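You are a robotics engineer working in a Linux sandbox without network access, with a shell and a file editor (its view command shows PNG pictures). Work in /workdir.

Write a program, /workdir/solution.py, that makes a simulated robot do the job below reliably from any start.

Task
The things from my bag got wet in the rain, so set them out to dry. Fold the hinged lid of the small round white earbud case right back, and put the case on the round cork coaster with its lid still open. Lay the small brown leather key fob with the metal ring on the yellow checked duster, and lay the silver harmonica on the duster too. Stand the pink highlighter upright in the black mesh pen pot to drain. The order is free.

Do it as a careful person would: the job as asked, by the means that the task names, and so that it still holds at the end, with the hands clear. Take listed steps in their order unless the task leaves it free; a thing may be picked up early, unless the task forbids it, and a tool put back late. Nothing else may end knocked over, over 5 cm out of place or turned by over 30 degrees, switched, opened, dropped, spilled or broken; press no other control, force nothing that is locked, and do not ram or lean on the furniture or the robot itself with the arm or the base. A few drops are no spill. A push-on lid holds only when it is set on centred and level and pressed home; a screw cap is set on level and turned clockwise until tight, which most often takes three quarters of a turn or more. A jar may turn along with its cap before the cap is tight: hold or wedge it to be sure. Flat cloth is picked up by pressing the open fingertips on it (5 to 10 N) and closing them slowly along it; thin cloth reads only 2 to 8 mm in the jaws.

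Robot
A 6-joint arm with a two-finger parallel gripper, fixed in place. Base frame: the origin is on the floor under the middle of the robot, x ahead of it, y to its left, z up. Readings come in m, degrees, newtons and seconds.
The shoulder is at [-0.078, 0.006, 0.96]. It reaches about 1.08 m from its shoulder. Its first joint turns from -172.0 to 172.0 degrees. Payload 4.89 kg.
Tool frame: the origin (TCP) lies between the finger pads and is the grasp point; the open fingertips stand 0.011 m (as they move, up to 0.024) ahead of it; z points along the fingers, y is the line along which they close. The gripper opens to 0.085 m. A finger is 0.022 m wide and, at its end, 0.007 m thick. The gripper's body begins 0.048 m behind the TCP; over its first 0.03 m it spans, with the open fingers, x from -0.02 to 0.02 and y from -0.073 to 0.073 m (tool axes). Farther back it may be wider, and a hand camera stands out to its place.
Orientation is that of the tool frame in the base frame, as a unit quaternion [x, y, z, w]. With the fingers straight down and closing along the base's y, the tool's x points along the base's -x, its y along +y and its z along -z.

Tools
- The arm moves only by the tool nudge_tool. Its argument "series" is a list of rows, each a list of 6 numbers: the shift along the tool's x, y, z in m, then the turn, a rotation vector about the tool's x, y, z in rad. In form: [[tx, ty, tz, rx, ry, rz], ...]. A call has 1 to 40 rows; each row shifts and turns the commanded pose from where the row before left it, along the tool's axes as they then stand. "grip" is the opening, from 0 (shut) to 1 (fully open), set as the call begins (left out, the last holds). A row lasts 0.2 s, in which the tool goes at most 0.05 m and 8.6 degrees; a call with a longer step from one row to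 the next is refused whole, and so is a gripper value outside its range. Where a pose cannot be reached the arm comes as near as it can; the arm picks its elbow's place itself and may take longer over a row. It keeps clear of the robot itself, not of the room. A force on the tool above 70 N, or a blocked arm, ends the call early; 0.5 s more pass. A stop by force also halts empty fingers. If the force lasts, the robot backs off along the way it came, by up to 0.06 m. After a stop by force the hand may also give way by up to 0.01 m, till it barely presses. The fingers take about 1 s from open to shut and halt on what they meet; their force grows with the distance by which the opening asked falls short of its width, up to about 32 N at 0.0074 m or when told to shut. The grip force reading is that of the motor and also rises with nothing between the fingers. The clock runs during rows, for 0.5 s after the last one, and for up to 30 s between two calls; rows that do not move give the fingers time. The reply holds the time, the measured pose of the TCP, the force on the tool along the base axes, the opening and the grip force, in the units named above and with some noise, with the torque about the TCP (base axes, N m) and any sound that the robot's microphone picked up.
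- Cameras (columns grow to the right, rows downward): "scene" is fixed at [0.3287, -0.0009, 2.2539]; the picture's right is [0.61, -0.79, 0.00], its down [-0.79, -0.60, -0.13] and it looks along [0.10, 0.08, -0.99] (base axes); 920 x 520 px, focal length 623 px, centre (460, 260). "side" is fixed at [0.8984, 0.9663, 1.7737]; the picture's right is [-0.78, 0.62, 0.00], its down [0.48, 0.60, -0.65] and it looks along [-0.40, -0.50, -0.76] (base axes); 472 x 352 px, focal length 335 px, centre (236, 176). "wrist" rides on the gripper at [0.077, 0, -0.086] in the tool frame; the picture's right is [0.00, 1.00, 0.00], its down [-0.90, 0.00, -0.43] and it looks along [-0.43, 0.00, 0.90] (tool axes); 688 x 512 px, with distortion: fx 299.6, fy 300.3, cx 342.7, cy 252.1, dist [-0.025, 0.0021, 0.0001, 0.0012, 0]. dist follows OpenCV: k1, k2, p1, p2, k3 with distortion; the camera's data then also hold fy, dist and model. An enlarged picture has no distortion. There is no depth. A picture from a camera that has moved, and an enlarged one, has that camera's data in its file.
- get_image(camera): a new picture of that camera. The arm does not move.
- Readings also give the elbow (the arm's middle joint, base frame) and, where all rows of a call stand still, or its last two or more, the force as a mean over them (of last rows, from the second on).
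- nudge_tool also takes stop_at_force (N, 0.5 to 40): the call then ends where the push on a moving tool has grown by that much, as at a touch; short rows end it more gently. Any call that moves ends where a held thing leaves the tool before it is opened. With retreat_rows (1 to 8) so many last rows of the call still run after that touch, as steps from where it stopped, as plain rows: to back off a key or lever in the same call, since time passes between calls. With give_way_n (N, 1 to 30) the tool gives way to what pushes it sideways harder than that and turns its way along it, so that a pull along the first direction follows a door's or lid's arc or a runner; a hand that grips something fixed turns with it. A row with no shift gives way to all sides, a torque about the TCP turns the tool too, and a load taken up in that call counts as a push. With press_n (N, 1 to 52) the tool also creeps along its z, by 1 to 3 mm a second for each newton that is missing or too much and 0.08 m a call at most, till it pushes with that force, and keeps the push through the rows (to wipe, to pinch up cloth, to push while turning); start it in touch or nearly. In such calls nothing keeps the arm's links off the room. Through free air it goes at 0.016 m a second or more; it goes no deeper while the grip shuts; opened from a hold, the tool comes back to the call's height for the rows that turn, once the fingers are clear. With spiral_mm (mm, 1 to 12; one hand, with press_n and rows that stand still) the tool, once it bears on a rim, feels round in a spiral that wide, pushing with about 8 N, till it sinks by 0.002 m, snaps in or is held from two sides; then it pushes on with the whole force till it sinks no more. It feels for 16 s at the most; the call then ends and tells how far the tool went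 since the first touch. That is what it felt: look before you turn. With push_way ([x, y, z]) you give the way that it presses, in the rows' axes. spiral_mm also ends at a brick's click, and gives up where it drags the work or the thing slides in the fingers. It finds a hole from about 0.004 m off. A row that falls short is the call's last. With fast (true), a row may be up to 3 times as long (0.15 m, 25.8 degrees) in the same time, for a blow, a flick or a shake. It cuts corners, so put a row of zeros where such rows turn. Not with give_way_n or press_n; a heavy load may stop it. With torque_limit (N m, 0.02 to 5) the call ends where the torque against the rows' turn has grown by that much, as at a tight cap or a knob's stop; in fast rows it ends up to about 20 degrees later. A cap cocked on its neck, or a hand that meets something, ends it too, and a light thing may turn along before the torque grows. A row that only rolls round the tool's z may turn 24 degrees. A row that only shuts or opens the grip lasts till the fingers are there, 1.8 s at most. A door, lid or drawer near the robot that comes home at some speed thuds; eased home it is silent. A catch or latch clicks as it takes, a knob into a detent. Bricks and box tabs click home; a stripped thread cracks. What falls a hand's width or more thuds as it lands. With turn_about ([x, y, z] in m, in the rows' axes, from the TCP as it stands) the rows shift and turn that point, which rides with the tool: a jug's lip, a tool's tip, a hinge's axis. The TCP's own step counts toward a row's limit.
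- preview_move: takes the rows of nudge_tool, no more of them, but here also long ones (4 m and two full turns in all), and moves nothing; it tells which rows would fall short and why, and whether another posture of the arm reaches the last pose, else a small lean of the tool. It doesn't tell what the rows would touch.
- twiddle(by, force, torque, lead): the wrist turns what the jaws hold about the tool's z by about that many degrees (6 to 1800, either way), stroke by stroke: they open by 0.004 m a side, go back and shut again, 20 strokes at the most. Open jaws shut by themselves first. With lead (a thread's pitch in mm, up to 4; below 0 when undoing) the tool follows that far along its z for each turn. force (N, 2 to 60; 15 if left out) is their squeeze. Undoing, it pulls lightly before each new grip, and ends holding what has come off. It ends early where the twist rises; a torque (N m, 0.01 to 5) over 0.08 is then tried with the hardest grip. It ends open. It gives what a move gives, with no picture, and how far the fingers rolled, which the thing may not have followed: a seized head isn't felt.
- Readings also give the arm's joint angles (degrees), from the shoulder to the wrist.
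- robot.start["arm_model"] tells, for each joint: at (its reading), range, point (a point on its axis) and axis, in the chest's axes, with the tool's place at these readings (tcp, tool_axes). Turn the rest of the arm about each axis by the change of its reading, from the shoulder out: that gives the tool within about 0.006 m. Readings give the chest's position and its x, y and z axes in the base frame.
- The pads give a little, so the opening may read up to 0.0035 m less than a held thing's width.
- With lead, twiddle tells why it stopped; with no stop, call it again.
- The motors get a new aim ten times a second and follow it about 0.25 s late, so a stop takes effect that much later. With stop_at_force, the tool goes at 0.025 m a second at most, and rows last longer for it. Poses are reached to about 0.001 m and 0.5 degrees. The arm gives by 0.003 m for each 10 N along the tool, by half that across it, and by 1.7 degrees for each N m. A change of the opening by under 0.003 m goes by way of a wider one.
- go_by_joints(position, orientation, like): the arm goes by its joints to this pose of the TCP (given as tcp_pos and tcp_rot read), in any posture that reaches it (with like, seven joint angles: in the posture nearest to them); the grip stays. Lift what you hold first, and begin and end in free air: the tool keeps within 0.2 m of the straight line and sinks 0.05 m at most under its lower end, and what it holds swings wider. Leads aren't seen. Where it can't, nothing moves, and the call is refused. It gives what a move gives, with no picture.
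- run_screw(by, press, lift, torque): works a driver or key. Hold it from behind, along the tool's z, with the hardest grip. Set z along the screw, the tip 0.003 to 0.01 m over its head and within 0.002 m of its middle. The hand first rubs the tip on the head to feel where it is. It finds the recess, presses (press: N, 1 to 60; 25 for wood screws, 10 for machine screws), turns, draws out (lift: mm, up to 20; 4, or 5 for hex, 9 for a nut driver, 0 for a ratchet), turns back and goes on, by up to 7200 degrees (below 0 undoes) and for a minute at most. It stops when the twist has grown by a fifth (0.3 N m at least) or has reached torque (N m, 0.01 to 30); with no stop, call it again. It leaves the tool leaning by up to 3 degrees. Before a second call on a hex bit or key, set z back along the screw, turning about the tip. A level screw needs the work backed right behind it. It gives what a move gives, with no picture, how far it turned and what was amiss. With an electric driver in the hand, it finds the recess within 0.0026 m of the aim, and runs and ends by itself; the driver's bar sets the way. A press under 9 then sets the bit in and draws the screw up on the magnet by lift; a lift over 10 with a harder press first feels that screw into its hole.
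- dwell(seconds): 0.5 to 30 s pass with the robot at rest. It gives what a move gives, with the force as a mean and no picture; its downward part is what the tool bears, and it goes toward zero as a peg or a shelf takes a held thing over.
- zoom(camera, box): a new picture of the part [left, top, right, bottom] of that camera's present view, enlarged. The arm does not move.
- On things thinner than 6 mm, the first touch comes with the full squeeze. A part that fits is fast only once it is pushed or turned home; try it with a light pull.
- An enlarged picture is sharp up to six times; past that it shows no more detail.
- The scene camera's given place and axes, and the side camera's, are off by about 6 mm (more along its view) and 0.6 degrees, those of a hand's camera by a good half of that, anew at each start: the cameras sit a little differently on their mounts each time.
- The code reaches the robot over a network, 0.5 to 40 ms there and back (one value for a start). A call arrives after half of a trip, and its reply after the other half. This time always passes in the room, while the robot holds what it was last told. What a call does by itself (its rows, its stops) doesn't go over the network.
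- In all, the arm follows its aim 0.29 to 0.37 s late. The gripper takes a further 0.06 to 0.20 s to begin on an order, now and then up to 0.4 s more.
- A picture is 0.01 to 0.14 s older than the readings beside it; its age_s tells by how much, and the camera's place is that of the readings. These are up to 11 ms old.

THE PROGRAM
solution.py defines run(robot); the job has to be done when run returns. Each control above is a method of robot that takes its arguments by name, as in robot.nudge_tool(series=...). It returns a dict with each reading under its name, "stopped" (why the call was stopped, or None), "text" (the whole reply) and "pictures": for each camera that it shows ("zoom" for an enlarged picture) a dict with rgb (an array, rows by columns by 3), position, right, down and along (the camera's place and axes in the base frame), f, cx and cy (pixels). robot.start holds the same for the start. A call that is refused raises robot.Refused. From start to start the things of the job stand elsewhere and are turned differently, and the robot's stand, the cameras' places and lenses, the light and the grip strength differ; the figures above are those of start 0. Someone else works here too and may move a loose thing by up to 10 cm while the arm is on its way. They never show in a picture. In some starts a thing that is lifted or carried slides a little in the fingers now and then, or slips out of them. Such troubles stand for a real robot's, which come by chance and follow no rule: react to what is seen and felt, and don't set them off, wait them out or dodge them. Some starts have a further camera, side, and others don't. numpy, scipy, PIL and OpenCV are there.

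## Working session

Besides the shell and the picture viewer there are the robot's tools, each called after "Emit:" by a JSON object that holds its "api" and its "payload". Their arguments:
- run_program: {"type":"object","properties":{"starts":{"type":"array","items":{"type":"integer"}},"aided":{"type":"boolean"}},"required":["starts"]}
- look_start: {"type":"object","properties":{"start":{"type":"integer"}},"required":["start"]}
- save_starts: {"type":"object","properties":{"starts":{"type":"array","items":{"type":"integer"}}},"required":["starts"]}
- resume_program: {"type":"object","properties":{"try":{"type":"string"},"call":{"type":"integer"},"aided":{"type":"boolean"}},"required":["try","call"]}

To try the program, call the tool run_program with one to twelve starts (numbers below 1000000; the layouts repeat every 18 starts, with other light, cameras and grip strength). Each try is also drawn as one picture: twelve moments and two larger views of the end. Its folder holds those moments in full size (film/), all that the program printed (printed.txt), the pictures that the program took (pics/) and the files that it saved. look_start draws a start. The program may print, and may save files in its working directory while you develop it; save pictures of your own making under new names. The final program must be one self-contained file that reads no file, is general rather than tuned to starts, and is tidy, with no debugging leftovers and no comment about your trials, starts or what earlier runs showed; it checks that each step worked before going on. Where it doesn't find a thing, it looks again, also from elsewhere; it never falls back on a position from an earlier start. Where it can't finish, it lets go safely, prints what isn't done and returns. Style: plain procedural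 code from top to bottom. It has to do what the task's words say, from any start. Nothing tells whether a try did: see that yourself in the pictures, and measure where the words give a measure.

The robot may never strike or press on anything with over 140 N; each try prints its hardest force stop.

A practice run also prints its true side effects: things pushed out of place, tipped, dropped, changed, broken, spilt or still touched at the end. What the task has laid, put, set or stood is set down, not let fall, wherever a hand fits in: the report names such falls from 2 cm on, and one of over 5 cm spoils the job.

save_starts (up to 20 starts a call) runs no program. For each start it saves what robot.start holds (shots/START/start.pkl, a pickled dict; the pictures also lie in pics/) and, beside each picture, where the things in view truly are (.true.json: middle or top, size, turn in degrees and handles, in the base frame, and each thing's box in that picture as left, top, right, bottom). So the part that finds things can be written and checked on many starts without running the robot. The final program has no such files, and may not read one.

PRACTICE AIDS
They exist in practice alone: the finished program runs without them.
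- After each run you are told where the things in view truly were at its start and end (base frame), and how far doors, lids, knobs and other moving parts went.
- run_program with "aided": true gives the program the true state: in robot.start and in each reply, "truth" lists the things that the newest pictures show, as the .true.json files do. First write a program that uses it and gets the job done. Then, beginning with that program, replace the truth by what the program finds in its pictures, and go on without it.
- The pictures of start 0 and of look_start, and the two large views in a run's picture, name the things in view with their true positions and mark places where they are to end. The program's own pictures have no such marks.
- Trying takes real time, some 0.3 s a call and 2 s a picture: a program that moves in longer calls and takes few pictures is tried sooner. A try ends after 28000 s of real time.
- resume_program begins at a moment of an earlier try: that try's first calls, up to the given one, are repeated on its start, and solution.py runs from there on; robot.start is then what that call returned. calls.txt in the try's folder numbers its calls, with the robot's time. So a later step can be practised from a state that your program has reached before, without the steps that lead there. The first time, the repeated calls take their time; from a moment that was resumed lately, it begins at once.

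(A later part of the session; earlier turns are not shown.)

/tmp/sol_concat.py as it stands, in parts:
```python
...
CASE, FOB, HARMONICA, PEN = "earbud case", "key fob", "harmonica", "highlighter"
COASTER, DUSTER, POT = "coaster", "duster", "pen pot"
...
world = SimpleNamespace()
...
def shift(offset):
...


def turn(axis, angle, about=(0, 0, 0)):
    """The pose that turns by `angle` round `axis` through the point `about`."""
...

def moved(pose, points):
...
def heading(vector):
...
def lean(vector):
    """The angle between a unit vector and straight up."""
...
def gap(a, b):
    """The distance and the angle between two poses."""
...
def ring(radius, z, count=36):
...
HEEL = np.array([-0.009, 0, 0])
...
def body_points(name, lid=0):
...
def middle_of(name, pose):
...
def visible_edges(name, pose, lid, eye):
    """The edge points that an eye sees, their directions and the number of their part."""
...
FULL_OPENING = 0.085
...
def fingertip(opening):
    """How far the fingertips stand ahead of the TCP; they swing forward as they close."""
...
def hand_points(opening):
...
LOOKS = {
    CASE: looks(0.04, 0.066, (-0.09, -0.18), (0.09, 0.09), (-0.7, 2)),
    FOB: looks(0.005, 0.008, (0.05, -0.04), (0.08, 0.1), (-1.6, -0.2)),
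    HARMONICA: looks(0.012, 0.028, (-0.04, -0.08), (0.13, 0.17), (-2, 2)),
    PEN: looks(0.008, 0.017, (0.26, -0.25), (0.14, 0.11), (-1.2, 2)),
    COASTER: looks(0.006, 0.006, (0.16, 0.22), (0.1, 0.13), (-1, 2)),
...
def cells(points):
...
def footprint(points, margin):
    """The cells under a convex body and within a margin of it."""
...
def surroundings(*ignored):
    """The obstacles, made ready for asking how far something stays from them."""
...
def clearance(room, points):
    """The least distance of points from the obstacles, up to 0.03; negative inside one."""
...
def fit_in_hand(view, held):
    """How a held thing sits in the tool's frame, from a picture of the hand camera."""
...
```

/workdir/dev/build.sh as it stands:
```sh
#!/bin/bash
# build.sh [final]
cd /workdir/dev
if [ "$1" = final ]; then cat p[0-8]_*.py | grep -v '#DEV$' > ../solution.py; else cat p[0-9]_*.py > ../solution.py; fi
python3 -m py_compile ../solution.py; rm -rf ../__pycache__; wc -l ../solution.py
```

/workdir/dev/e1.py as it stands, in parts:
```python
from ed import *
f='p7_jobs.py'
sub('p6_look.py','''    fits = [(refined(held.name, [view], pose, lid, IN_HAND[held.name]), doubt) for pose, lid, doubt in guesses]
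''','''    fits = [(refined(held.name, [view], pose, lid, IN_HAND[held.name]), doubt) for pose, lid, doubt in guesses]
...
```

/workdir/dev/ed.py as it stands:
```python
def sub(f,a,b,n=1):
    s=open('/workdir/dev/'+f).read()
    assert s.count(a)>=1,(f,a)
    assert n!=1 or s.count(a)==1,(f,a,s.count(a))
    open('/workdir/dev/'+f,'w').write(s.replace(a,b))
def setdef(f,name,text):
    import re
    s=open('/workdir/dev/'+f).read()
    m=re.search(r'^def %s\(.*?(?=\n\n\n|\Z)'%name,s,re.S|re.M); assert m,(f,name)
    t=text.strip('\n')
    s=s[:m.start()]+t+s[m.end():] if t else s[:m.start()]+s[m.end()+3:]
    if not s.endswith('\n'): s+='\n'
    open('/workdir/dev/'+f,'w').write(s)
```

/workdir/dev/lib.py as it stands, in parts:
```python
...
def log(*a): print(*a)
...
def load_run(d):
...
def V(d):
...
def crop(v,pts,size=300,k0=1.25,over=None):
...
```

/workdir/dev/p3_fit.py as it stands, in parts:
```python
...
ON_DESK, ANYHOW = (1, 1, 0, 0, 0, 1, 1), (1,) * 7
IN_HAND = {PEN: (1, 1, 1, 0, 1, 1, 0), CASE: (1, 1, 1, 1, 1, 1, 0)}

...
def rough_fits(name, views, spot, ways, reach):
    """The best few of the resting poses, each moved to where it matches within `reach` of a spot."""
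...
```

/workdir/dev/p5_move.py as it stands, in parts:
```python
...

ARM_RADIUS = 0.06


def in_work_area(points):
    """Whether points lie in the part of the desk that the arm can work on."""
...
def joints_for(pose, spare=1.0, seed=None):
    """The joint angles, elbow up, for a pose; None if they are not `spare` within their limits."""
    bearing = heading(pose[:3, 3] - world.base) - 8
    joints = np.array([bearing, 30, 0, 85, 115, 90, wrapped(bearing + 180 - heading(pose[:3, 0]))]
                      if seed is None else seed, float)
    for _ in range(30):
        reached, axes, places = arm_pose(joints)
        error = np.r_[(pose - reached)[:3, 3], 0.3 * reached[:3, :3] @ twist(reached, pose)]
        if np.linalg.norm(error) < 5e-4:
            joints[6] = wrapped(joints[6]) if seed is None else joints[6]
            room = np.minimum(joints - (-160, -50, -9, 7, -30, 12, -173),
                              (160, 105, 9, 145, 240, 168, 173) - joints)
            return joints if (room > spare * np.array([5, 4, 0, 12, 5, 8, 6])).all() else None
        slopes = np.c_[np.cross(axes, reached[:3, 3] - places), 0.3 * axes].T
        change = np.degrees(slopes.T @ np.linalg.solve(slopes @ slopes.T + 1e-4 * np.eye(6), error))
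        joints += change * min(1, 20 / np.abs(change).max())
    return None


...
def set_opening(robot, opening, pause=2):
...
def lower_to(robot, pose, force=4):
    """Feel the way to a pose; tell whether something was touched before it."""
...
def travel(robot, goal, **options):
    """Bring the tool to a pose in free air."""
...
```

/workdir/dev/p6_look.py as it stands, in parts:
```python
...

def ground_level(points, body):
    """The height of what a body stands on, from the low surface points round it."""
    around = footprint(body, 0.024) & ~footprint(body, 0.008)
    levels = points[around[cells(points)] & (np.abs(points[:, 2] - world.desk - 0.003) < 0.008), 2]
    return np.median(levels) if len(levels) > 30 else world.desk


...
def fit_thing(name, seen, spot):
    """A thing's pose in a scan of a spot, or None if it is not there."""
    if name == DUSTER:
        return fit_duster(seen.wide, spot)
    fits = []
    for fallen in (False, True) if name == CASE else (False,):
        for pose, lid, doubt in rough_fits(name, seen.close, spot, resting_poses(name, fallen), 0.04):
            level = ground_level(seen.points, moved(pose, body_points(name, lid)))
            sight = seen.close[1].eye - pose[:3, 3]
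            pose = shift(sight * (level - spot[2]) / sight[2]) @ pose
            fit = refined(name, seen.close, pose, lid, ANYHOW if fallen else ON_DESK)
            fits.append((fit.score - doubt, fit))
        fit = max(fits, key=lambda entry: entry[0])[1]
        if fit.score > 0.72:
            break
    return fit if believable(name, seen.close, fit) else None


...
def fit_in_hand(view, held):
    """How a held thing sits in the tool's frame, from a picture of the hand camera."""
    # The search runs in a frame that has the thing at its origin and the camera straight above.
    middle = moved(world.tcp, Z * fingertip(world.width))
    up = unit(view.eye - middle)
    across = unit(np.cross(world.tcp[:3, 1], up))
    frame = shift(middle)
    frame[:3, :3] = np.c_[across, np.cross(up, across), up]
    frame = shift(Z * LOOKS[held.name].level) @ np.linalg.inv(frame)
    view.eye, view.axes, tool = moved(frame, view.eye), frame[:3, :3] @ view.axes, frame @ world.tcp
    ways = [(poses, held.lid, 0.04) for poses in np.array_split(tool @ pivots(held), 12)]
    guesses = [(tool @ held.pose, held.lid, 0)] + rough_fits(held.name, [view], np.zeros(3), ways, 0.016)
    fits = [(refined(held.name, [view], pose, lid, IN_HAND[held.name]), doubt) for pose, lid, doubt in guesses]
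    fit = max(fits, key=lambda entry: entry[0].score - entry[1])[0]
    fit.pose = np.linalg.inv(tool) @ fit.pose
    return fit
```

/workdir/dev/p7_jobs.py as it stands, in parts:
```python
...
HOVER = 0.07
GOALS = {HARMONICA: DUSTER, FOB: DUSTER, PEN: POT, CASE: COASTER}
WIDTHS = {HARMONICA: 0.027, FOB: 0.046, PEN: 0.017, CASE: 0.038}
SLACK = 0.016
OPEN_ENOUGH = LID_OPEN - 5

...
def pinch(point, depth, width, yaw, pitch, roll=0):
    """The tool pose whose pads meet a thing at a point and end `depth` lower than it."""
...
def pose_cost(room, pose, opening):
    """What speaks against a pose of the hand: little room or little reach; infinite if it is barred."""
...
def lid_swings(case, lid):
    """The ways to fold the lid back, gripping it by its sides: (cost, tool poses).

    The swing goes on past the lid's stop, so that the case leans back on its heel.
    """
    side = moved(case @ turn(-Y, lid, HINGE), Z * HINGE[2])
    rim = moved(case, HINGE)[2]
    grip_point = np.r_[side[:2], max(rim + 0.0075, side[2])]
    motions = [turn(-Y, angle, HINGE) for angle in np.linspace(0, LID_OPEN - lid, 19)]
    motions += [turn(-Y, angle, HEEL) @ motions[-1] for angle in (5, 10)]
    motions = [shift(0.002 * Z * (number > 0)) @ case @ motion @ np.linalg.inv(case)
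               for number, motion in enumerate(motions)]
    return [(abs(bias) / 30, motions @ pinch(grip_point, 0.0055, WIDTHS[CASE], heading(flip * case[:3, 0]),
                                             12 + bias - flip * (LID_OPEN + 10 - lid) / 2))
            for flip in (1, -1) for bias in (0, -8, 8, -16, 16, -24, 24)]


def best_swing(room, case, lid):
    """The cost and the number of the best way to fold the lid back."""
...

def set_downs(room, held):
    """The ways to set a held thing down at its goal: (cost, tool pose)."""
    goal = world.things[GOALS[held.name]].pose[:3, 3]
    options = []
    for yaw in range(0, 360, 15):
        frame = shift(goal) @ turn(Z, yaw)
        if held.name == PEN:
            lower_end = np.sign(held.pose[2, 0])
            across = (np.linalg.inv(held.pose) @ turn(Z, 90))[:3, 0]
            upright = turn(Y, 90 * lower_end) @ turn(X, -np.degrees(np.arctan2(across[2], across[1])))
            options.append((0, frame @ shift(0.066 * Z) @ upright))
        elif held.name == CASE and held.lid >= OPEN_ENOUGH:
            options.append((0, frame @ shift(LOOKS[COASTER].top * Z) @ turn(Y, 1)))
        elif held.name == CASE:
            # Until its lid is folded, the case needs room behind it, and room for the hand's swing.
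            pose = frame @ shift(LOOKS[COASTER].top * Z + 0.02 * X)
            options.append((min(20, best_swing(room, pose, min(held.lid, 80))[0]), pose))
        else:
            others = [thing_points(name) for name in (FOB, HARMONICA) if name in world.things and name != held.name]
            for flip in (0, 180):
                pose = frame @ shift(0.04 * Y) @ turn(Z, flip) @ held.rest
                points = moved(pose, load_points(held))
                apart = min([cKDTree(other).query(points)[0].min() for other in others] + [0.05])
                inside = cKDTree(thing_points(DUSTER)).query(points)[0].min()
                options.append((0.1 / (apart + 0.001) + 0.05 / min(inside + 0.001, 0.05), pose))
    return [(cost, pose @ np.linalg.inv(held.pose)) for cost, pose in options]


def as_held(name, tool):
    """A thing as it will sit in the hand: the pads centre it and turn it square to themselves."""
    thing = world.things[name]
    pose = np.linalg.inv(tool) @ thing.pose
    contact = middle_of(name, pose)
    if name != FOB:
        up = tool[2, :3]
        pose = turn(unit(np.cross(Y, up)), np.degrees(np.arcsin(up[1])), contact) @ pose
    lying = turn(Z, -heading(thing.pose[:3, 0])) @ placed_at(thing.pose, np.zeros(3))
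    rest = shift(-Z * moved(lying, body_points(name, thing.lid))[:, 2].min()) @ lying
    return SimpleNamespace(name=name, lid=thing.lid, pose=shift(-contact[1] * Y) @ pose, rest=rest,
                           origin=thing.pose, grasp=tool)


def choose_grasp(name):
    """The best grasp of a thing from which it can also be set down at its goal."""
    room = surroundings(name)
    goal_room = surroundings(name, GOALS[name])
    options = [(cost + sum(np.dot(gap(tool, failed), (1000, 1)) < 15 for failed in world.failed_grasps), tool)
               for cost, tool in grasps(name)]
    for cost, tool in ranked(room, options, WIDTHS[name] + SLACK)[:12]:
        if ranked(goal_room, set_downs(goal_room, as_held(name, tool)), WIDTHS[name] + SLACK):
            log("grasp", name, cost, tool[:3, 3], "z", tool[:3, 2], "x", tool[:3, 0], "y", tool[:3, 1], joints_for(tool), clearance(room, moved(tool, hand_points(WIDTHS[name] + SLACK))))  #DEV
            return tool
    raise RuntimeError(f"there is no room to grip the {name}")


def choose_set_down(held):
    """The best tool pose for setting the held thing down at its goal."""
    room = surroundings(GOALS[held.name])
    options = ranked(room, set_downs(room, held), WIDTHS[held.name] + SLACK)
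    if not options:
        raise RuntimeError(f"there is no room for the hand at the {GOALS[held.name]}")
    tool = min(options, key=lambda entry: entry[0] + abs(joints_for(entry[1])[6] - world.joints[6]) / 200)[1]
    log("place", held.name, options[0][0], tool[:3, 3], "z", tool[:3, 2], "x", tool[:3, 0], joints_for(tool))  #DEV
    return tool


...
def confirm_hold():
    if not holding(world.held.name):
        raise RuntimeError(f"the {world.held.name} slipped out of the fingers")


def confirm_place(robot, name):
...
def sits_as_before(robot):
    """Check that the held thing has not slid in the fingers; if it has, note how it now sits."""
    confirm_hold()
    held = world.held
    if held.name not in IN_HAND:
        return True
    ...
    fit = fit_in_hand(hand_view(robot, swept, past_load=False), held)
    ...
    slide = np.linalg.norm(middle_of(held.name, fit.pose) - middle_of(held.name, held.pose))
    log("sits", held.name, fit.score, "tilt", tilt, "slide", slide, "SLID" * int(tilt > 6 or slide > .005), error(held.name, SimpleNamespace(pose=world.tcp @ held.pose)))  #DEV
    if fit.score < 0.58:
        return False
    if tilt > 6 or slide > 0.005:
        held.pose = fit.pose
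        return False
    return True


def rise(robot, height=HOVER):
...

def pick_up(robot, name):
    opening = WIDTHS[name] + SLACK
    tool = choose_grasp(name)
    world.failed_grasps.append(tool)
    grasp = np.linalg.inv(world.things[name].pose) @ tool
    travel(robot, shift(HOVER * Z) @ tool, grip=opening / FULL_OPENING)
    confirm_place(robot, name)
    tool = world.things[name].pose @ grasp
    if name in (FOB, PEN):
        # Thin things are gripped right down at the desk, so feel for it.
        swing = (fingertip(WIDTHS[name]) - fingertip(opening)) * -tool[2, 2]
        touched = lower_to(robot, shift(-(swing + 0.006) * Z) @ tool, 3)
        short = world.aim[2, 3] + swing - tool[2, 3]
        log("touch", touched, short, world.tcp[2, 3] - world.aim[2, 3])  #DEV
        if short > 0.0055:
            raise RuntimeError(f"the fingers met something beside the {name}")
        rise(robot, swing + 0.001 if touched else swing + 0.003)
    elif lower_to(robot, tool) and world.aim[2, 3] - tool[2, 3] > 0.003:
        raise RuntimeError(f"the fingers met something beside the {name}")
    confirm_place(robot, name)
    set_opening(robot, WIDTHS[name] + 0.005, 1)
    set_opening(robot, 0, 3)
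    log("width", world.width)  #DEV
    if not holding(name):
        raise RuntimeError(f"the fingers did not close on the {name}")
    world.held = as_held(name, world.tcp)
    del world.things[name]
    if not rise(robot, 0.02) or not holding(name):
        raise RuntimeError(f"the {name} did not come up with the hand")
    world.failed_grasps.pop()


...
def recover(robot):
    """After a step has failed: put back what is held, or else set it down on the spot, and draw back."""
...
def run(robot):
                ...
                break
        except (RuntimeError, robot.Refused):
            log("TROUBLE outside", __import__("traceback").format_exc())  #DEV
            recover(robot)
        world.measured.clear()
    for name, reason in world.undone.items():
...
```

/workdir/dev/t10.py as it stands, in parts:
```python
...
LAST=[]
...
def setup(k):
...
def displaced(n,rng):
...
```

Emit:
{"api": "resume_program", "payload": {"try": "017_start47", "call": 2, "aided": true}}

```text
start 47: the program ran to its end; ended at 220 s after 160 calls; force stops 1, the hardest at 70 N; side effects: none; picture: runs/020_start47/film.png
truly, at the start (base frame, m): earbud case lid middle [0.326, 0.814, 0.796], turned to 29.7 degrees (shut 0.0, open 105.0); earbud case middle [0.324, 0.808, 0.767], turned -23.0 degrees; coaster middle [0.38, 0.439, 0.753], turned 150.0 degrees; key fob middle [0.307, 0.653, 0.756], turned 28.0 degrees; duster middle [0.449, 0.175, 0.751], its own corners [[0.338, 0.055, 0.751], [0.553, 0.06, 0.753], [0.551, 0.279, 0.753], [0.336, 0.275, 0.752]], 100% lying open; harmonica middle [0.665, 0.448, 0.76], turned 166.0 degrees; highlighter middle [0.387, 0.546, 0.758], turned 17.0 degrees; pen pot middle [0.553, 0.465, 0.799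], turned -4.0 degrees
truly, at the end (base frame, m): earbud case lid middle [0.326, 0.813, 0.795], turned to 28.0 degrees (shut 0.0, open 105.0); earbud case middle [0.324, 0.808, 0.767], turned -23.0 degrees; coaster middle [0.38, 0.439, 0.753], turned 150.0 degrees; key fob middle [0.308, 0.654, 0.756], turned 28.0 degrees; duster middle [0.449, 0.175, 0.751], its own corners [[0.338, 0.055, 0.751], [0.553, 0.06, 0.753], [0.551, 0.279, 0.753], [0.336, 0.275, 0.752]], 100% lying open; harmonica middle [0.665, 0.448, 0.76], turned 166.0 degrees; highlighter middle [0.387, 0.546, 0.758], turned 17.0 degrees; pen pot middle [0.553, 0.465, 0.799], turned -4.0 degrees; computer mouse middle [0.4, 0.79, 0.772], turned 8.0 degrees; desk mat middle [0.213, 0.79, 0.751], turned 0.0 degrees; left mouse button middle [0.384, 0.81, 0.774], slid to -0.0 (shut 0.0, open 0.001); mouse wheel middle [0.397, 0.816, 0.778], turned to 0.0 degrees (shut -3600.0, open 3600.0); right mouse button middle [0.41, 0.813, 0.774], slid to -0.0 (shut 0.0, open 0.001); remote control middle [0.174, 0.832, 0.761], turned 36.0 degrees; C6 piano key middle [0.068, 0.809, 0.805], turned to -0.0 degrees (shut 0.0, open 3.0); wallet flap middle [0.232, 0.927, 0.764], turned to -0.0 degrees (shut 0.0, open 175.0)
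truly, parts that move: earbud case lid turns from 0 (shut) to 105 (open) degrees: 29.7 at the start, 28 to 29.7 on the way, 28 at the end; G5 piano key turns from 0 (shut) to 3 (open) degrees: -0 at the start, -0 to -0 on the way, -0 at the end; A5 piano key turns from 0 (shut) to 3 (open) degrees: -0 at the start, -0 to -0 on the way, -0 at the end; F5 piano key turns from 0 (shut) to 3 (open) degrees: -0 at the start, -0 to -0 on the way, -0 at the end; B5 piano key turns from 0 (shut) to 3 (open) degrees: -0 at the start, -0 to -0 on the way, -0 at the end; E5 piano key turns from 0 (shut) to 3 (open) degrees: -0 at the start, -0 to -0 on the way, -0 at the end; C6 piano key turns from 0 (shut) to 3 (open) degrees: -0 at the start, -0 to -0 on the way, -0 at the end; G sharp 5 piano key turns from 0 (shut) to 3 (open) degrees: -0 at the start, -0 to -0 on the way, -0 at the end
```

```bash
cd /workdir/dev && ./build.sh >/dev/null; grep -hE " SK |short" ../runs/020*/log.txt | grep -v "as much as was asked" | cut -c1-260
```

```text
#11 26s short stopped in row 4: the held thing left the tool; the commanded pose is now the measured one True 0.001473 0.2579 [0.6, 0.6, 0.0] []
#12 26s SK 90 w 50.9 off -10.9 True 0.0331 0 turned 0 0.756 1
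#24 41s SK 80 w 51.5 off 1.9 True 0.0343 0.0343 turned -2 0.781 1
#36 56s SK 100 w 53.9 off -13.8 True 0.0334 0.0334 turned 12 0.779 0
#48 71s SK 70 w 51.3 off -5.0 True 0.0518 0.0518 turned -1 0.787 2
#60 84s SK 110 w 55.8 off -8.0 True 0.0331 0.0331 turned 19 0.783 3
#72 99s SK 60 w 50.2 off -8.9 True 0.0358 0.0358 turned 0 0.785 3
#83 114s short stopped in row 2: the force on the tool passed its limit at 70 N (the readings are from after the stop); the commanded pose is now the measured one True 0.02532 0.861 [0.1, 0.2, 0.8] []
#84 114s SK 120 w 56.6 off -1.1 True 0.0416 0.0286 turned 3 0.756 1
#96 130s SK 50 w 48.1 off -12.5 True 0.0357 0.0357 turned 1 0.781 2
#108 147s SK 130 w 56.1 off 5.9 True 0.0444 0.0444 turned -2 0.783 1
#120 163s SK 40 w 45.3 off -18.7 True 0.0351 0.0351 turned -7 0.783 2
#131 180s short stopped in row 4: the held thing left the tool; the commanded pose is now the measured one True 0.000283 0.6112 [0.1, 0.6, 0.3] []
#132 180s SK 140 w 54.5 off 12.7 True 0.0446 0 turned -1 0.756 1
#133 182s short None True 0.00809 0.6338 [-2.5, -4.6, 17.2] []
#135 186s short None True 0.009837 0.6445 [-0.6, 0.3, 0.5] []
#144 198s SK 30 w 45.8 off 6.4 True 0.0469 0.0469 turned 0 0.787 2
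#156 214s SK 150 w 51.8 off 19.1 True 0.0438 0.0438 turned -19 0.785 2
```

```bash
cd /workdir/dev && grep -H "sits" ../runs/017*/log.txt | grep -E "highl|SLID" | sed -E 's/..\/runs\/017_//; s/\/log.txt//' | cut -c1-140; cat > t11.py <<'EOF'
exec(open('lib.py').read())
ims=[]
for run,calls in (('017_start47',None),('017_start46',None),('017_start44',(361,364,369))):
    D=load_run(run)
    import re
    cs=calls or [int(l.split()[0][1:]) for l in open(glob.glob(f'/workdir/runs/{run}*/log.txt')[0]) if 'sits highl' in l][:3]
    h0=None
    for d in D:
        if d['call'] in cs:
            v=V(d); world.tcp,world.width=d['tcp'],d['width']; h0=h0 or SimpleNamespace(**d['held'])
            f=fit_in_hand(V(d),h0); P=world.tcp@f.pose
            print(run,d['call'],'%.2f'%f.score,gap(f.pose,h0.pose),f.lid,(f.pose-h0.pose)[:3,3])
            ims.append(crop(v,moved(P,body_points(h0.name,f.lid)),400,1.15,visible_edges(h0.name,P,f.lid,v.eye)[0]))
ims+=[ims[0]*0]*(-len(ims)%3)
cv2.imwrite('/tmp/v.png',np.vstack([np.hstack(ims[i:i+3]) for i in range(0,len(ims),3)])[...,::-1])
EOF
python3 t11.py
```

```text
start42:#312 403s sits highlighter 0.7189 tilt 1.686 slide 0.000837  ERR [1.0,-0.6,0.6] 1.0 tilt 0
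start42:#315 409s sits highlighter 0.7213 tilt 5.574 slide 0.003208  ERR [-3.3,-0.0,1.4] -112.3 tilt 94
start44:#328 389s sits highlighter 0.6637 tilt 1.45 slide 0.001529  ERR [-1.1,0.3,0.1] -0.3 tilt 0
start44:#331 397s sits highlighter 0.6997 tilt 1.254 slide 0.001591  ERR [0.3,-0.4,1.5] -143.5 tilt 90
start44:#361 442s sits earbud case 0.68 tilt 18.7 slide 0.006829 SLID ERR [0.4,2.6,-3.1] 2.5 tilt 10 lid 10.1
start44:#369 456s sits earbud case 0.6622 tilt 17.55 slide 0.03843 SLID ERR [2.4,11.0,-11.1] -2.4 tilt 21 lid 10.3
start45:#249 315s sits highlighter 0.7476 tilt 1.116 slide 0.0006016  ERR [-0.4,0.1,0.4] 0.6 tilt 0
start45:#252 323s sits highlighter 0.7139 tilt 3.716 slide 0.004766  ERR [-0.1,-0.5,1.0] -96.9 tilt 90
start46:#305 368s sits highlighter 0.7058 tilt 1.138 slide 0.0008688  ERR [0.2,0.7,0.5] -0.7 tilt 72
start46:#308 375s sits highlighter 0.6378 tilt 4.306 slide 0.008413 SLID ERR [-0.2,-0.2,0.8] 135.0 tilt 90
start46:#311 378s sits highlighter 0.6601 tilt 0.08617 slide 0.0001395  ERR [6.5,2.6,-2.0] 63.8 tilt 92
start47:#248 300s sits highlighter 0.7597 tilt 1.039 slide 0.0008518  ERR [-0.4,-0.2,0.8] 0.1 tilt 0
start47:#251 306s sits highlighter 0.6963 tilt 7.861 slide 0.007052 SLID ERR [0.1,-0.6,-0.9] -158.4 tilt 90
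start47:#254 309s sits highlighter 0.667 tilt 1.058 slide 0.007539 SLID ERR [-3.7,-1.6,5.9] -159.4 tilt 82
start47:#257 312s sits highlighter 0.6725 tilt 0.9254 slide 0.006579 SLID ERR [1.5,0.5,0.2] 26.3 tilt 83
017_start47 248 0.76 (np.float64(0.0008536439271132908), np.float64(1.0413580324592477)) 0.0 [ 0.0005  0.     -0.0007]
017_start47 251 0.69 (np.float64(0.005971214564579564), np.float64(9.737101904028332)) 0.0 [ 0.0006  0.0002 -0.0059]
017_start47 254 0.63 (np.float64(0.0018449470784833188), np.float64(3.2576801070388095)) 0.0 [-0.0018  0.0002  0.0003]
017_start46 305 0.70 (np.float64(0.0008646246133658461), np.float64(1.1395166896917355)) 0.0 [ 0.0001 -0.0008 -0.0002]
017_start46 308 0.63 (np.float64(0.00842524474859218), np.float64(4.305098050163218)) 0.0 [-0.0018 -0.      0.0082]
017_start46 311 0.66 (np.float64(0.008555906065601544), np.float64(4.243469614184596)) 0.0 [-0.0018 -0.      0.0084]
017_start44 361 0.67 (np.float64(0.011097437214841717), np.float64(21.632342717437144)) 31.111890083955657 [-0.0093 -0.0038  0.0047]
017_start44 364 0.65 (np.float64(0.010101670901560729), np.float64(18.32531544281799)) 31.111890083955657 [-0.0089  0.002   0.0044]
017_start44 369 0.68 (np.float64(0.009723114600536547), np.float64(20.811685643503946)) 31.111890083955657 [-0.0081 -0.0036  0.0039]
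```

View /tmp/v.png

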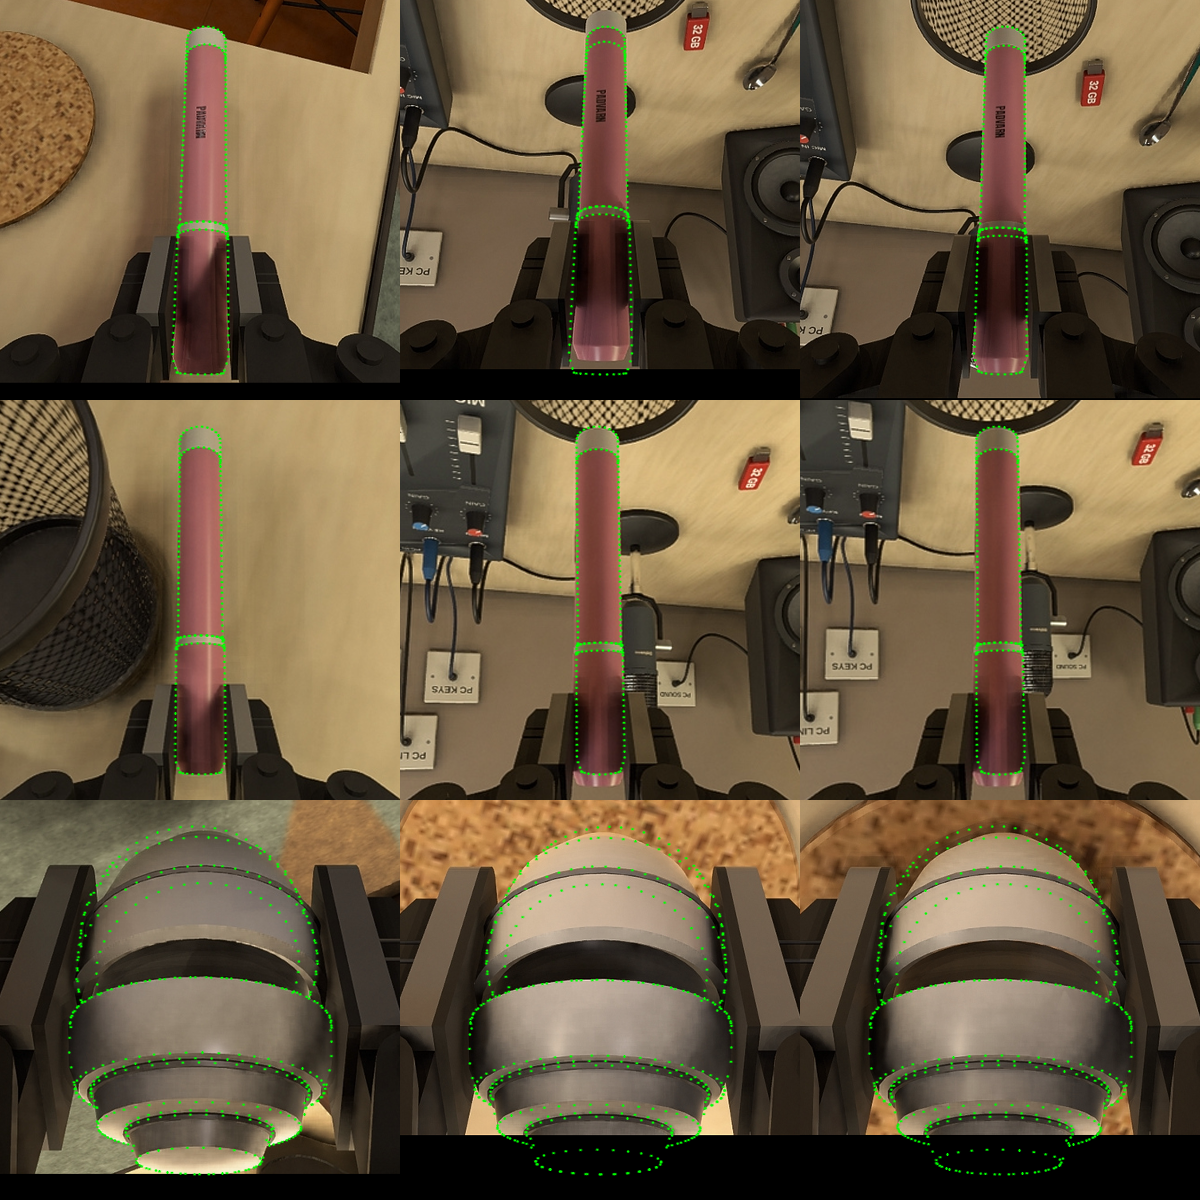

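```bash
cd /workdir/dev && cp -r /workdir/dev /workdir/dev_bak_$(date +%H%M) 2>/dev/null; python3 - <<'EOF'
from ed import *
sub('p3_fit.py',"IN_HAND = {PEN: (1, 1, 1, 0, 1, 1, 0), CASE: (1, 1, 1, 1, 1, 1, 0)}","IN_HAND = {PEN: (1, 1, 1, 0, 1, 1, 0), CASE: ANYHOW}")
sub('p6_look.py',"""    guesses = [(tool @ held.pose, held.lid, 0)] + rough_fits(held.name, [view], np.zeros(3), ways, 0.016)
""","""    guesses = [(tool @ held.pose, lid, 0) for lid in np.arange(held.lid, -1, -7)[:5]]
    guesses += rough_fits(held.name, [view], np.zeros(3), ways, 0.016)
""")
setdef('p6_look.py','ground_level','''
def ground_level(points, name, pose, lid):
    """The height of what a thing stands on: the coaster, or else the low surface points round it."""
    if name != COASTER and COASTER in world.things:
        coaster = world.things[COASTER].pose[:3, 3]
        if np.linalg.norm((middle_of(name, pose) - coaster)[:2]) < 0.045:
            return coaster[2] + LOOKS[COASTER].top
    body = moved(pose, body_points(name, lid))
    around = footprint(body, 0.024) & ~footprint(body, 0.008)
    levels = points[around[cells(points)] & (np.abs(points[:, 2] - world.desk - 0.003) < 0.008), 2]
    return np.median(levels) if len(levels) > 30 else world.desk
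''')
sub('p6_look.py',"ground_level(seen.points, moved(pose, body_points(name, lid)))","ground_level(seen.points, name, pose, lid)")
f='p7_jobs.py'
sub(f,"""WIDTHS = {HARMONICA: 0.027, FOB: 0.046, PEN: 0.017, CASE: 0.038}
SLACK = 0.016
""","""CASE_WIDTH = 0.038
SLACK, TIGHT_SLACK = 0.016, 0.009
""")
setdef(f,'grasps','''
def option(cost, tool, width, slack=SLACK):
    """A pose of the tool with the pads on either side of a thing, and what speaks against it."""
    return SimpleNamespace(cost=cost, tool=tool, width=width, opening=width + slack)


def grasps(name, pose):
    """The ways to grip a thing that lies in a pose."""
    centre, length, top = middle_of(name, pose), pose[:3, 0], pose[:3, 2]
    yaw = heading(length)

    def grasp(cost, point, depth, width, *angles):
        return option(cost, pinch(point, depth, width, *angles), width)

    if name == HARMONICA:
        return [grasp(50 * abs(along) + abs(pitch) / 40 + abs(roll) / 5, centre + along * length,
                      0.0065 - abs(roll) / 4000, 0.028, yaw + flip, pitch, roll)
                for along in (0, -0.012, 0.012, -0.024, 0.024) for flip in (0, 180)
                for pitch in (0, -15, 15, -30, 30, 45) for roll in (0, -8, 8, -16, 16)]
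    if name == FOB:
        # The leather is gripped end to end, or else across the end that is clear of the ring.
        holds = [(abs(skew) / 15, 0, 0.046, 90 + skew) for skew in (0, -12, 12, -24, 24, -32, 32)]
        holds += [(3 + abs(skew) / 8, -0.018, 0.027, skew) for skew in (0, -12, 12)]
        return [grasp(cost + abs(pitch) / 30 + abs(roll) / 2, centre + along * length, 0.003, width,
                      yaw + flip + skew, pitch, roll)
                for cost, along, width, skew in holds for flip in (0, 180)
                for pitch in (0, -12, 12, -24, 24, -33, 33, -40, 42, 50) for roll in (0, -3, 3)]
    if name == PEN:
        # Gripped near one end with the fingers slanting toward the other, it can be swung upright.
        return [grasp(abs(slant - 45) / 20 + 0.4 * (end < 0) + 0.5 * (side < 0) + 30 * (along - 0.034) + abs(roll) / 4,
                      centre + end * along * length, 0.0075, 0.017, heading(-end * side * length), side * slant, roll)
                for end in (1, -1) for along in (0.034, 0.045) for roll in (0, -8, 8)
                for side, slant in ((1, 45), (1, 55), (1, 35), (1, 25), (-1, 30))]
    if lean(top) > 20:
        # The hand leans part of the way with a case that lies: clear of the lid, and able to stand it up.
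        return [grasp(abs(bias) / 15 + 1.5 * (flip < 0) + abs(roll) / 4, centre, 0.01, CASE_WIDTH,
                      heading(-flip * top), flip * (0.64 * lean(top) + bias), roll)
                for roll in (0, -8, 8, -16, 16) for flip in (1, -1) for bias in (0, -8, -16, -24, -32)]
    return [grasp(abs(pitch) / 30 + abs(roll) / 5 + abs(skew) / 10, centre, 0.013, CASE_WIDTH,
                  yaw + flip + skew, pitch, roll)
            for flip in (0, 180) for skew in (0, -15, 15, -30, 30, -50, 50)
            for pitch in (0, -12, 12, -24, 24, 36) for roll in (0, -5, 5, -10, 10)]
''')
setdef(f,'ranked','''
def ranked(room, options):
    """The possible ones among the options, with the costs of their poses added, the best first."""
    for entry in options:
        entry.cost += pose_cost(room, entry.tool, entry.opening)
    return sorted([entry for entry in options if np.isfinite(entry.cost)], key=lambda entry: entry.cost)
''')
sub(f,"def set_downs(room, held):\n","""def regrip_cost(room, case):
    \"\"\"What it would cost to pick the open case up again, were it to roll on to its back.\"\"\"
    choices = [ranked(room, grasps(CASE, case @ turn(Z, swerve) @ turn(-Y, 55, HEEL))[:3]) for swerve in (-25, 25)]
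    return np.mean([min([entry.cost for entry in options] + [8]) for options in choices])


def set_downs(room, held):
""")
sub(f,'''"""The ways to set a held thing down at its goal: (cost, tool pose)."""''','''"""The possible ways to set a held thing down at its goal, the best first."""''')
sub(f,"""            options.append((0, frame @ shift(LOOKS[COASTER].top * Z) @ turn(Y, 1)))
""","""            # Let go on its toe it would rock over backward, so it is set down heel first.
            pose = frame @ shift(LOOKS[COASTER].top * Z + 0.006 * X)
            options.append((regrip_cost(room, pose), pose @ turn(-Y, 0.6)))
""")
sub(f,"options.append((min(20, best_swing(room, pose, min(held.lid, 80))[0]), pose))","options.append((min(20, best_swing(room, pose, min(held.lid, 80))[0]) + regrip_cost(room, pose), pose))")
sub(f,"    return [(cost, pose @ np.linalg.inv(held.pose)) for cost, pose in options]","    return ranked(room, [option(cost, pose @ np.linalg.inv(held.pose), held.width) for cost, pose in options])")
sub(f,"def as_held(name, tool):","def as_held(name, tool, width):")
sub(f,"origin=thing.pose, grasp=tool)","origin=thing.pose, grasp=tool, width=width)")
setdef(f,'choose_grasp','''
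def choose_grasp(name):
    """The best grasp of a thing from which it can also be set down at its goal."""
    room = surroundings(name)
    goal_room = surroundings(name, GOALS[name])
    options = grasps(name, world.things[name].pose)
    for grasp in options:
        grasp.cost += sum(np.dot(gap(grasp.tool, failed), (1000, 1)) < 15 for failed in world.failed_grasps)
    possible = ranked(room, [option(grasp.cost + 2, grasp.tool, grasp.width, TIGHT_SLACK) for grasp in options]
                      + options)
    for grasp in possible[:40]:
        if set_downs(goal_room, as_held(name, grasp.tool, grasp.width)):
            log("grasp", name, grasp.cost, "open", grasp.opening, grasp.tool[:3, 3], "z", grasp.tool[:3, 2], "y", grasp.tool[:3, 1], joints_for(grasp.tool), clearance(room, moved(grasp.tool, hand_points(grasp.opening))))  #DEV
            return grasp
    raise LookupError(f"no way was found to grip the {name}")
''')
setdef(f,'choose_set_down','''
def choose_set_down(held):
    """The best tool pose for setting the held thing down at its goal."""
    options = set_downs(surroundings(GOALS[held.name]), held)
    if not options:
        raise RuntimeError(f"there is no room for the hand at the {GOALS[held.name]}")
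    tool = min(options, key=lambda entry: entry.cost + abs(joints_for(entry.tool)[6] - world.joints[6]) / 200).tool
    log("place", held.name, options[0].cost, tool[:3, 3], "z", tool[:3, 2], "x", tool[:3, 0], joints_for(tool))  #DEV
    return tool
''')
setdef(f,'holding','''
def holding(width):
    """Whether the fingers are closed on something of about this width."""
    return 0.65 * width < world.width < width + 0.007
''')
sub(f,"holding(world.held.name)","holding(world.held.width)",0)
sub(f,'''"SLID" * int(tilt > 6 or slide > .005)''','''"lid", fit.lid, "SLID" * int(max(tilt, slide * 1000) > (10 if held.name == PEN else 5))''')
sub(f,"""    if tilt > 6 or slide > 0.005:
        held.pose = fit.pose
        return False
    return True""","""    held.lid = min(held.lid, fit.lid + 5)
    if max(tilt, 1000 * slide) > (10 if held.name == PEN else 5):
        held.pose = fit.pose
        return False
    return True""")
setdef(f,'pick_up','''
def pick_up(robot, name):
    grasp = choose_grasp(name)
    world.failed_grasps.append(grasp.tool)
    on_thing = np.linalg.inv(world.things[name].pose) @ grasp.tool
    travel(robot, shift(HOVER * Z) @ grasp.tool, grip=grasp.opening / FULL_OPENING)
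    confirm_place(robot, name)
    tool = world.things[name].pose @ on_thing
    if name in (FOB, PEN):
        # Thin things are gripped right down at the desk, so feel for it.
        swing = (fingertip(grasp.width) - fingertip(grasp.opening)) * -tool[2, 2]
        touched = lower_to(robot, shift(-(swing + 0.006) * Z) @ tool, 3)
        short = world.aim[2, 3] + swing - tool[2, 3] - abs(tool[2, 1]) * grasp.opening / 2
        log("touch", touched, short, world.tcp[2, 3] - world.aim[2, 3])  #DEV
        if short > 0.005:
            raise RuntimeError(f"the fingers met something beside the {name}")
        rise(robot, swing + 0.001 if touched else swing + 0.003)
    elif lower_to(robot, tool) and world.aim[2, 3] - tool[2, 3] > 0.003:
        raise RuntimeError(f"the fingers met something beside the {name}")
    confirm_place(robot, name)
    set_opening(robot, grasp.width + 0.005, 1)
    set_opening(robot, 0, 3)
    log("width", world.width)  #DEV
    if not holding(grasp.width):
        raise RuntimeError(f"the fingers did not close on the {name}")
    world.held = as_held(name, world.tcp, grasp.width)
    del world.things[name]
    if not rise(robot, 0.02) or not holding(grasp.width):
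        raise RuntimeError(f"the {name} did not come up with the hand")
    world.failed_grasps.pop()
''')
sub(f,"WIDTHS[CASE]","CASE_WIDTH",0)
EOF
grep -n WIDTHS p*.py; python3 t11.py | tail -3; sed -n 1,30p t6.py
```

```text
p7_jobs.py:339:    if not np.isfinite(pose_cost(surroundings(), tool, WIDTHS[held.name] + SLACK)):
017_start44 361 0.75 (np.float64(0.0025109646981409653), np.float64(4.836189100948833)) 12.058070582600829 [-0.0019 -0.0006 -0.0016]
017_start44 364 0.74 (np.float64(0.0024358584638241206), np.float64(2.4258579227274346)) 12.158966511465076 [-0.0013 -0.0004 -0.002 ]
017_start44 369 0.77 (np.float64(0.002592289204730897), np.float64(2.4268699103884765)) 12.165263029140656 [-0.0013 -0.0004 -0.0022]
from lib import *
rng=np.random.default_rng(0); ims=[]
for run in sys.argv[1:]:
    D=load_run(run)
    for d in D:
        if d.get('tag') in('arrived','lifted','down') and d['held']['name'] in IN_HAND:
            h=SimpleNamespace(**d['held']); world.tcp=d['tcp']; world.width=d['width']; P=h.pose; out=''
            for k in range(3):
                if k: h.pose=shift(rng.uniform(-.006,.006,3)*(1,0,1))@turn(Y,rng.uniform(-40,40),Z*.016)@P
                t0=time.time(); f=fit_in_hand(V(d),h)
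                out+=' | %.2f %4.1f %4.1f'%(f.score,1000*np.linalg.norm(middle_of(h.name,f.pose)-middle_of(h.name,P)),gap(f.pose,P)[1] if h.name not in(PEN,CASE) else np.degrees(np.arccos(min(1,f.pose[:3,2*(h.name==CASE)]@P[:3,2*(h.name==CASE)]))))
                if k==0 and d['tag']=='arrived': v=V(d); e=visible_edges(h.name,world.tcp@f.pose,f.lid,v.eye)[0]; ims.append(crop(v,e,300,over=e))
            print(run[-2:],d['call'],'%12s %8s'%(h.name,d['tag']),out,'%.1fs'%(time.time()-t0))
ims=(ims*2)[:8]
cv2.imwrite('/tmp/a.png',np.vstack([np.hstack(ims[i:i+4]) for i in (0,4)])[...,::-1])
```

```bash
cd /workdir/dev && python3 - <<'EOF'
from ed import *
f='p7_jobs.py'
sub(f,"WIDTHS[held.name] + SLACK","held.width + TIGHT_SLACK")
sub(f,"    held.lid = min(held.lid, fit.lid + 5)\n","")
sub(f,"""        except (RuntimeError, robot.Refused):
            log("TROUBLE outside", __import__("traceback").format_exc())  #DEV
            recover(robot)
""","""        except (RuntimeError, ValueError, cv2.error, robot.Refused):
            log("TROUBLE outside", __import__("traceback").format_exc())  #DEV
            with contextlib.suppress(RuntimeError, robot.Refused):
                recover(robot)
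""")
sub('p5_move.py',"""            room = np.minimum(joints - (-160, -50, -9, 7, -30, 12, -173),
                              (160, 105, 9, 145, 240, 168, 173) - joints)
            return joints if (room > spare * np.array([5, 4, 0, 12, 5, 8, 6])).all() else None""",
"""            low, high = JOINT_LIMITS + spare * JOINT_MARGINS
            return joints if ((low < joints) & (joints < high)).all() else None""")
sub('p5_move.py',"ARM_RADIUS = 0.06\n","""ARM_RADIUS = 0.06
JOINT_LIMITS = np.array([(-160, -35, -9, 7, -30, 12, -173), (160, 105, 9, 145, 240, 168, 173)])
JOINT_MARGINS = np.array([(5, 26, 0, 12, 5, 8, 6), (-5, -4, 0, -12, -5, -8, -6)])
""")
EOF
./build.sh; export OMP_NUM_THREADS=1 OPENBLAS_NUM_THREADS=1; cat > t12.py <<'EOF'
exec(open('t10.py').read().split("if __name__")[0])
for n,cases in ((CASE,[(8,2),(9,2),(9,3),(8,0),(0,0)]),(HARMONICA,[(3,1),(5,1),(11,1),(15,1),(8,0),(11,0)]),(FOB,[(1,1),(3,0),(3,1),(3,3),(6,4),(7,1),(8,1),(9,2)]))[int(sys.argv[1]):int(sys.argv[2])]:
    for k,j in cases:
        setup(k); rng=np.random.default_rng(100*k+j)
        if j: displaced(n,rng)
        t0=time.time(); p=world.things[n].pose
        try: choose_grasp(n); print(n,k,j,'%.1f'%LAST[2],LAST[4],LAST[7],LAST[9],'%.4f'%LAST[-1],'%.0fs'%(time.time()-t0))
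        except LookupError: print(n,k,j,'NONE',p[:2,3],'r %.3f'%np.linalg.norm((p[:3,3]-world.base)[:2]))
EOF
(python3 -u t12.py 0 2 > /tmp/a.txt 2>&1 & python3 -u t12.py 2 3 > /tmp/b.txt 2>&1; wait); cat /tmp/a.txt /tmp/b.txt
```

```text
1619 ../solution.py
earbud case 8 2 5.9 0.054 [ 0.3659  0.4654 -0.8059] [ 0.7042 -0.7047 -0.0872] 0.0140 29s
earbud case 9 2 6.6 0.054 [-0.3081  0.5055 -0.8059] [0.7828 0.6162 0.0872] 0.0265 21s
earbud case 9 3 7.6 0.054 [-0.2155  0.5646 -0.7967] [0.8132 0.5555 0.1736] 0.0261 19s
earbud case 8 0 1.5 0.054 [ 0.0812  0.1914 -0.9781] [-0.9205  0.3907  0.    ] 0.0240 20s
earbud case 0 0 2.2 0.054 [ 0.0217  0.2068 -0.9781] [-0.9945  0.1045  0.    ] 0.0139 17s
harmonica 3 1 11.0 0.037 [ 0.1104  0.7251 -0.6797] [0.9546 0.113  0.2756] 0.0054 1s
harmonica 5 1 8.3 0.044 [ 0.166   0.5286 -0.8325] [0.9517 0.1352 0.2756] 0.0071 1s
harmonica 11 1 9.2 0.044 [ 0.5204 -0.5168 -0.6797] [-0.4717 -0.8375  0.2756] 0.0052 1s
harmonica 15 1 NONE [0.8228 0.5264] r 0.927
harmonica 8 0 2.1 0.044 [ 0.  0. -1.] [0.1564 0.9877 0.    ] 0.0108 4s
harmonica 11 0 2.2 0.044 [-0. -0. -1.] [-0.2419 -0.9703  0.    ] 0.0170 3s
key fob 1 1 14.4 0.043 [-0.076   0.4024 -0.9123] [0.953  0.2985 0.0523] 0.0029 7s
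key fob 3 0 4.7 0.043 [-0.      0.2079 -0.9781] [-1.  0.  0.] 0.0221 11s
key fob 3 1 6.1 0.043 [ 0.1354  0.3836 -0.9135] [-0.943   0.3328  0.    ] 0.0103 22s
key fob 3 3 7.4 0.043 [ 0.155   0.6238 -0.766 ] [-0.9705  0.2412  0.    ] 0.0071 32s
key fob 6 4 NONE [0.5036 0.977 ] r 1.073
key fob 7 1 NONE [0.5666 0.8686] r 1.005
key fob 8 1 NONE [0.5646 0.9371] r 1.064
key fob 9 2 NONE [0.5433 0.9404] r 1.057
```

```bash
cd /workdir/dev && python3 - <<'EOF'
from ed import *
setdef('p7_jobs.py','ranked','''
def ranked(room, options):
    """The best possible ones among the options, with the costs of their poses added, in order."""
    possible = []
    for entry in sorted(options, key=lambda entry: entry.cost):
        if len(possible) >= 40 and entry.cost > min(other.cost for other in possible):
            break
        entry.cost += pose_cost(room, entry.tool, entry.opening)
        if np.isfinite(entry.cost):
            possible.append(entry)
    return sorted(possible, key=lambda entry: entry.cost)
''')
sub('p7_jobs.py',"""    possible = ranked(room, [option(grasp.cost + 2, grasp.tool, grasp.width, TIGHT_SLACK) for grasp in options]
                      + options)
    for grasp in possible[:40]:""","""    options += [option(grasp.cost + 2, grasp.tool, grasp.width, TIGHT_SLACK) for grasp in options]
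    for grasp in ranked(room, options):""")
EOF
./build.sh; python3 t12.py 0 1
```

```text
1623 ../solution.py
earbud case 8 2 5.9 0.054 [ 0.3659  0.4654 -0.8059] [ 0.7042 -0.7047 -0.0872] 0.0140 18s
earbud case 9 2 6.6 0.054 [-0.3081  0.5055 -0.8059] [0.7828 0.6162 0.0872] 0.0265 17s
earbud case 9 3 7.6 0.054 [-0.2155  0.5646 -0.7967] [0.8132 0.5555 0.1736] 0.0261 16s
earbud case 8 0 1.5 0.054 [ 0.0812  0.1914 -0.9781] [-0.9205  0.3907  0.    ] 0.0240 9s
earbud case 0 0 2.2 0.054 [ 0.0217  0.2068 -0.9781] [-0.9945  0.1045  0.    ] 0.0139 9s
```

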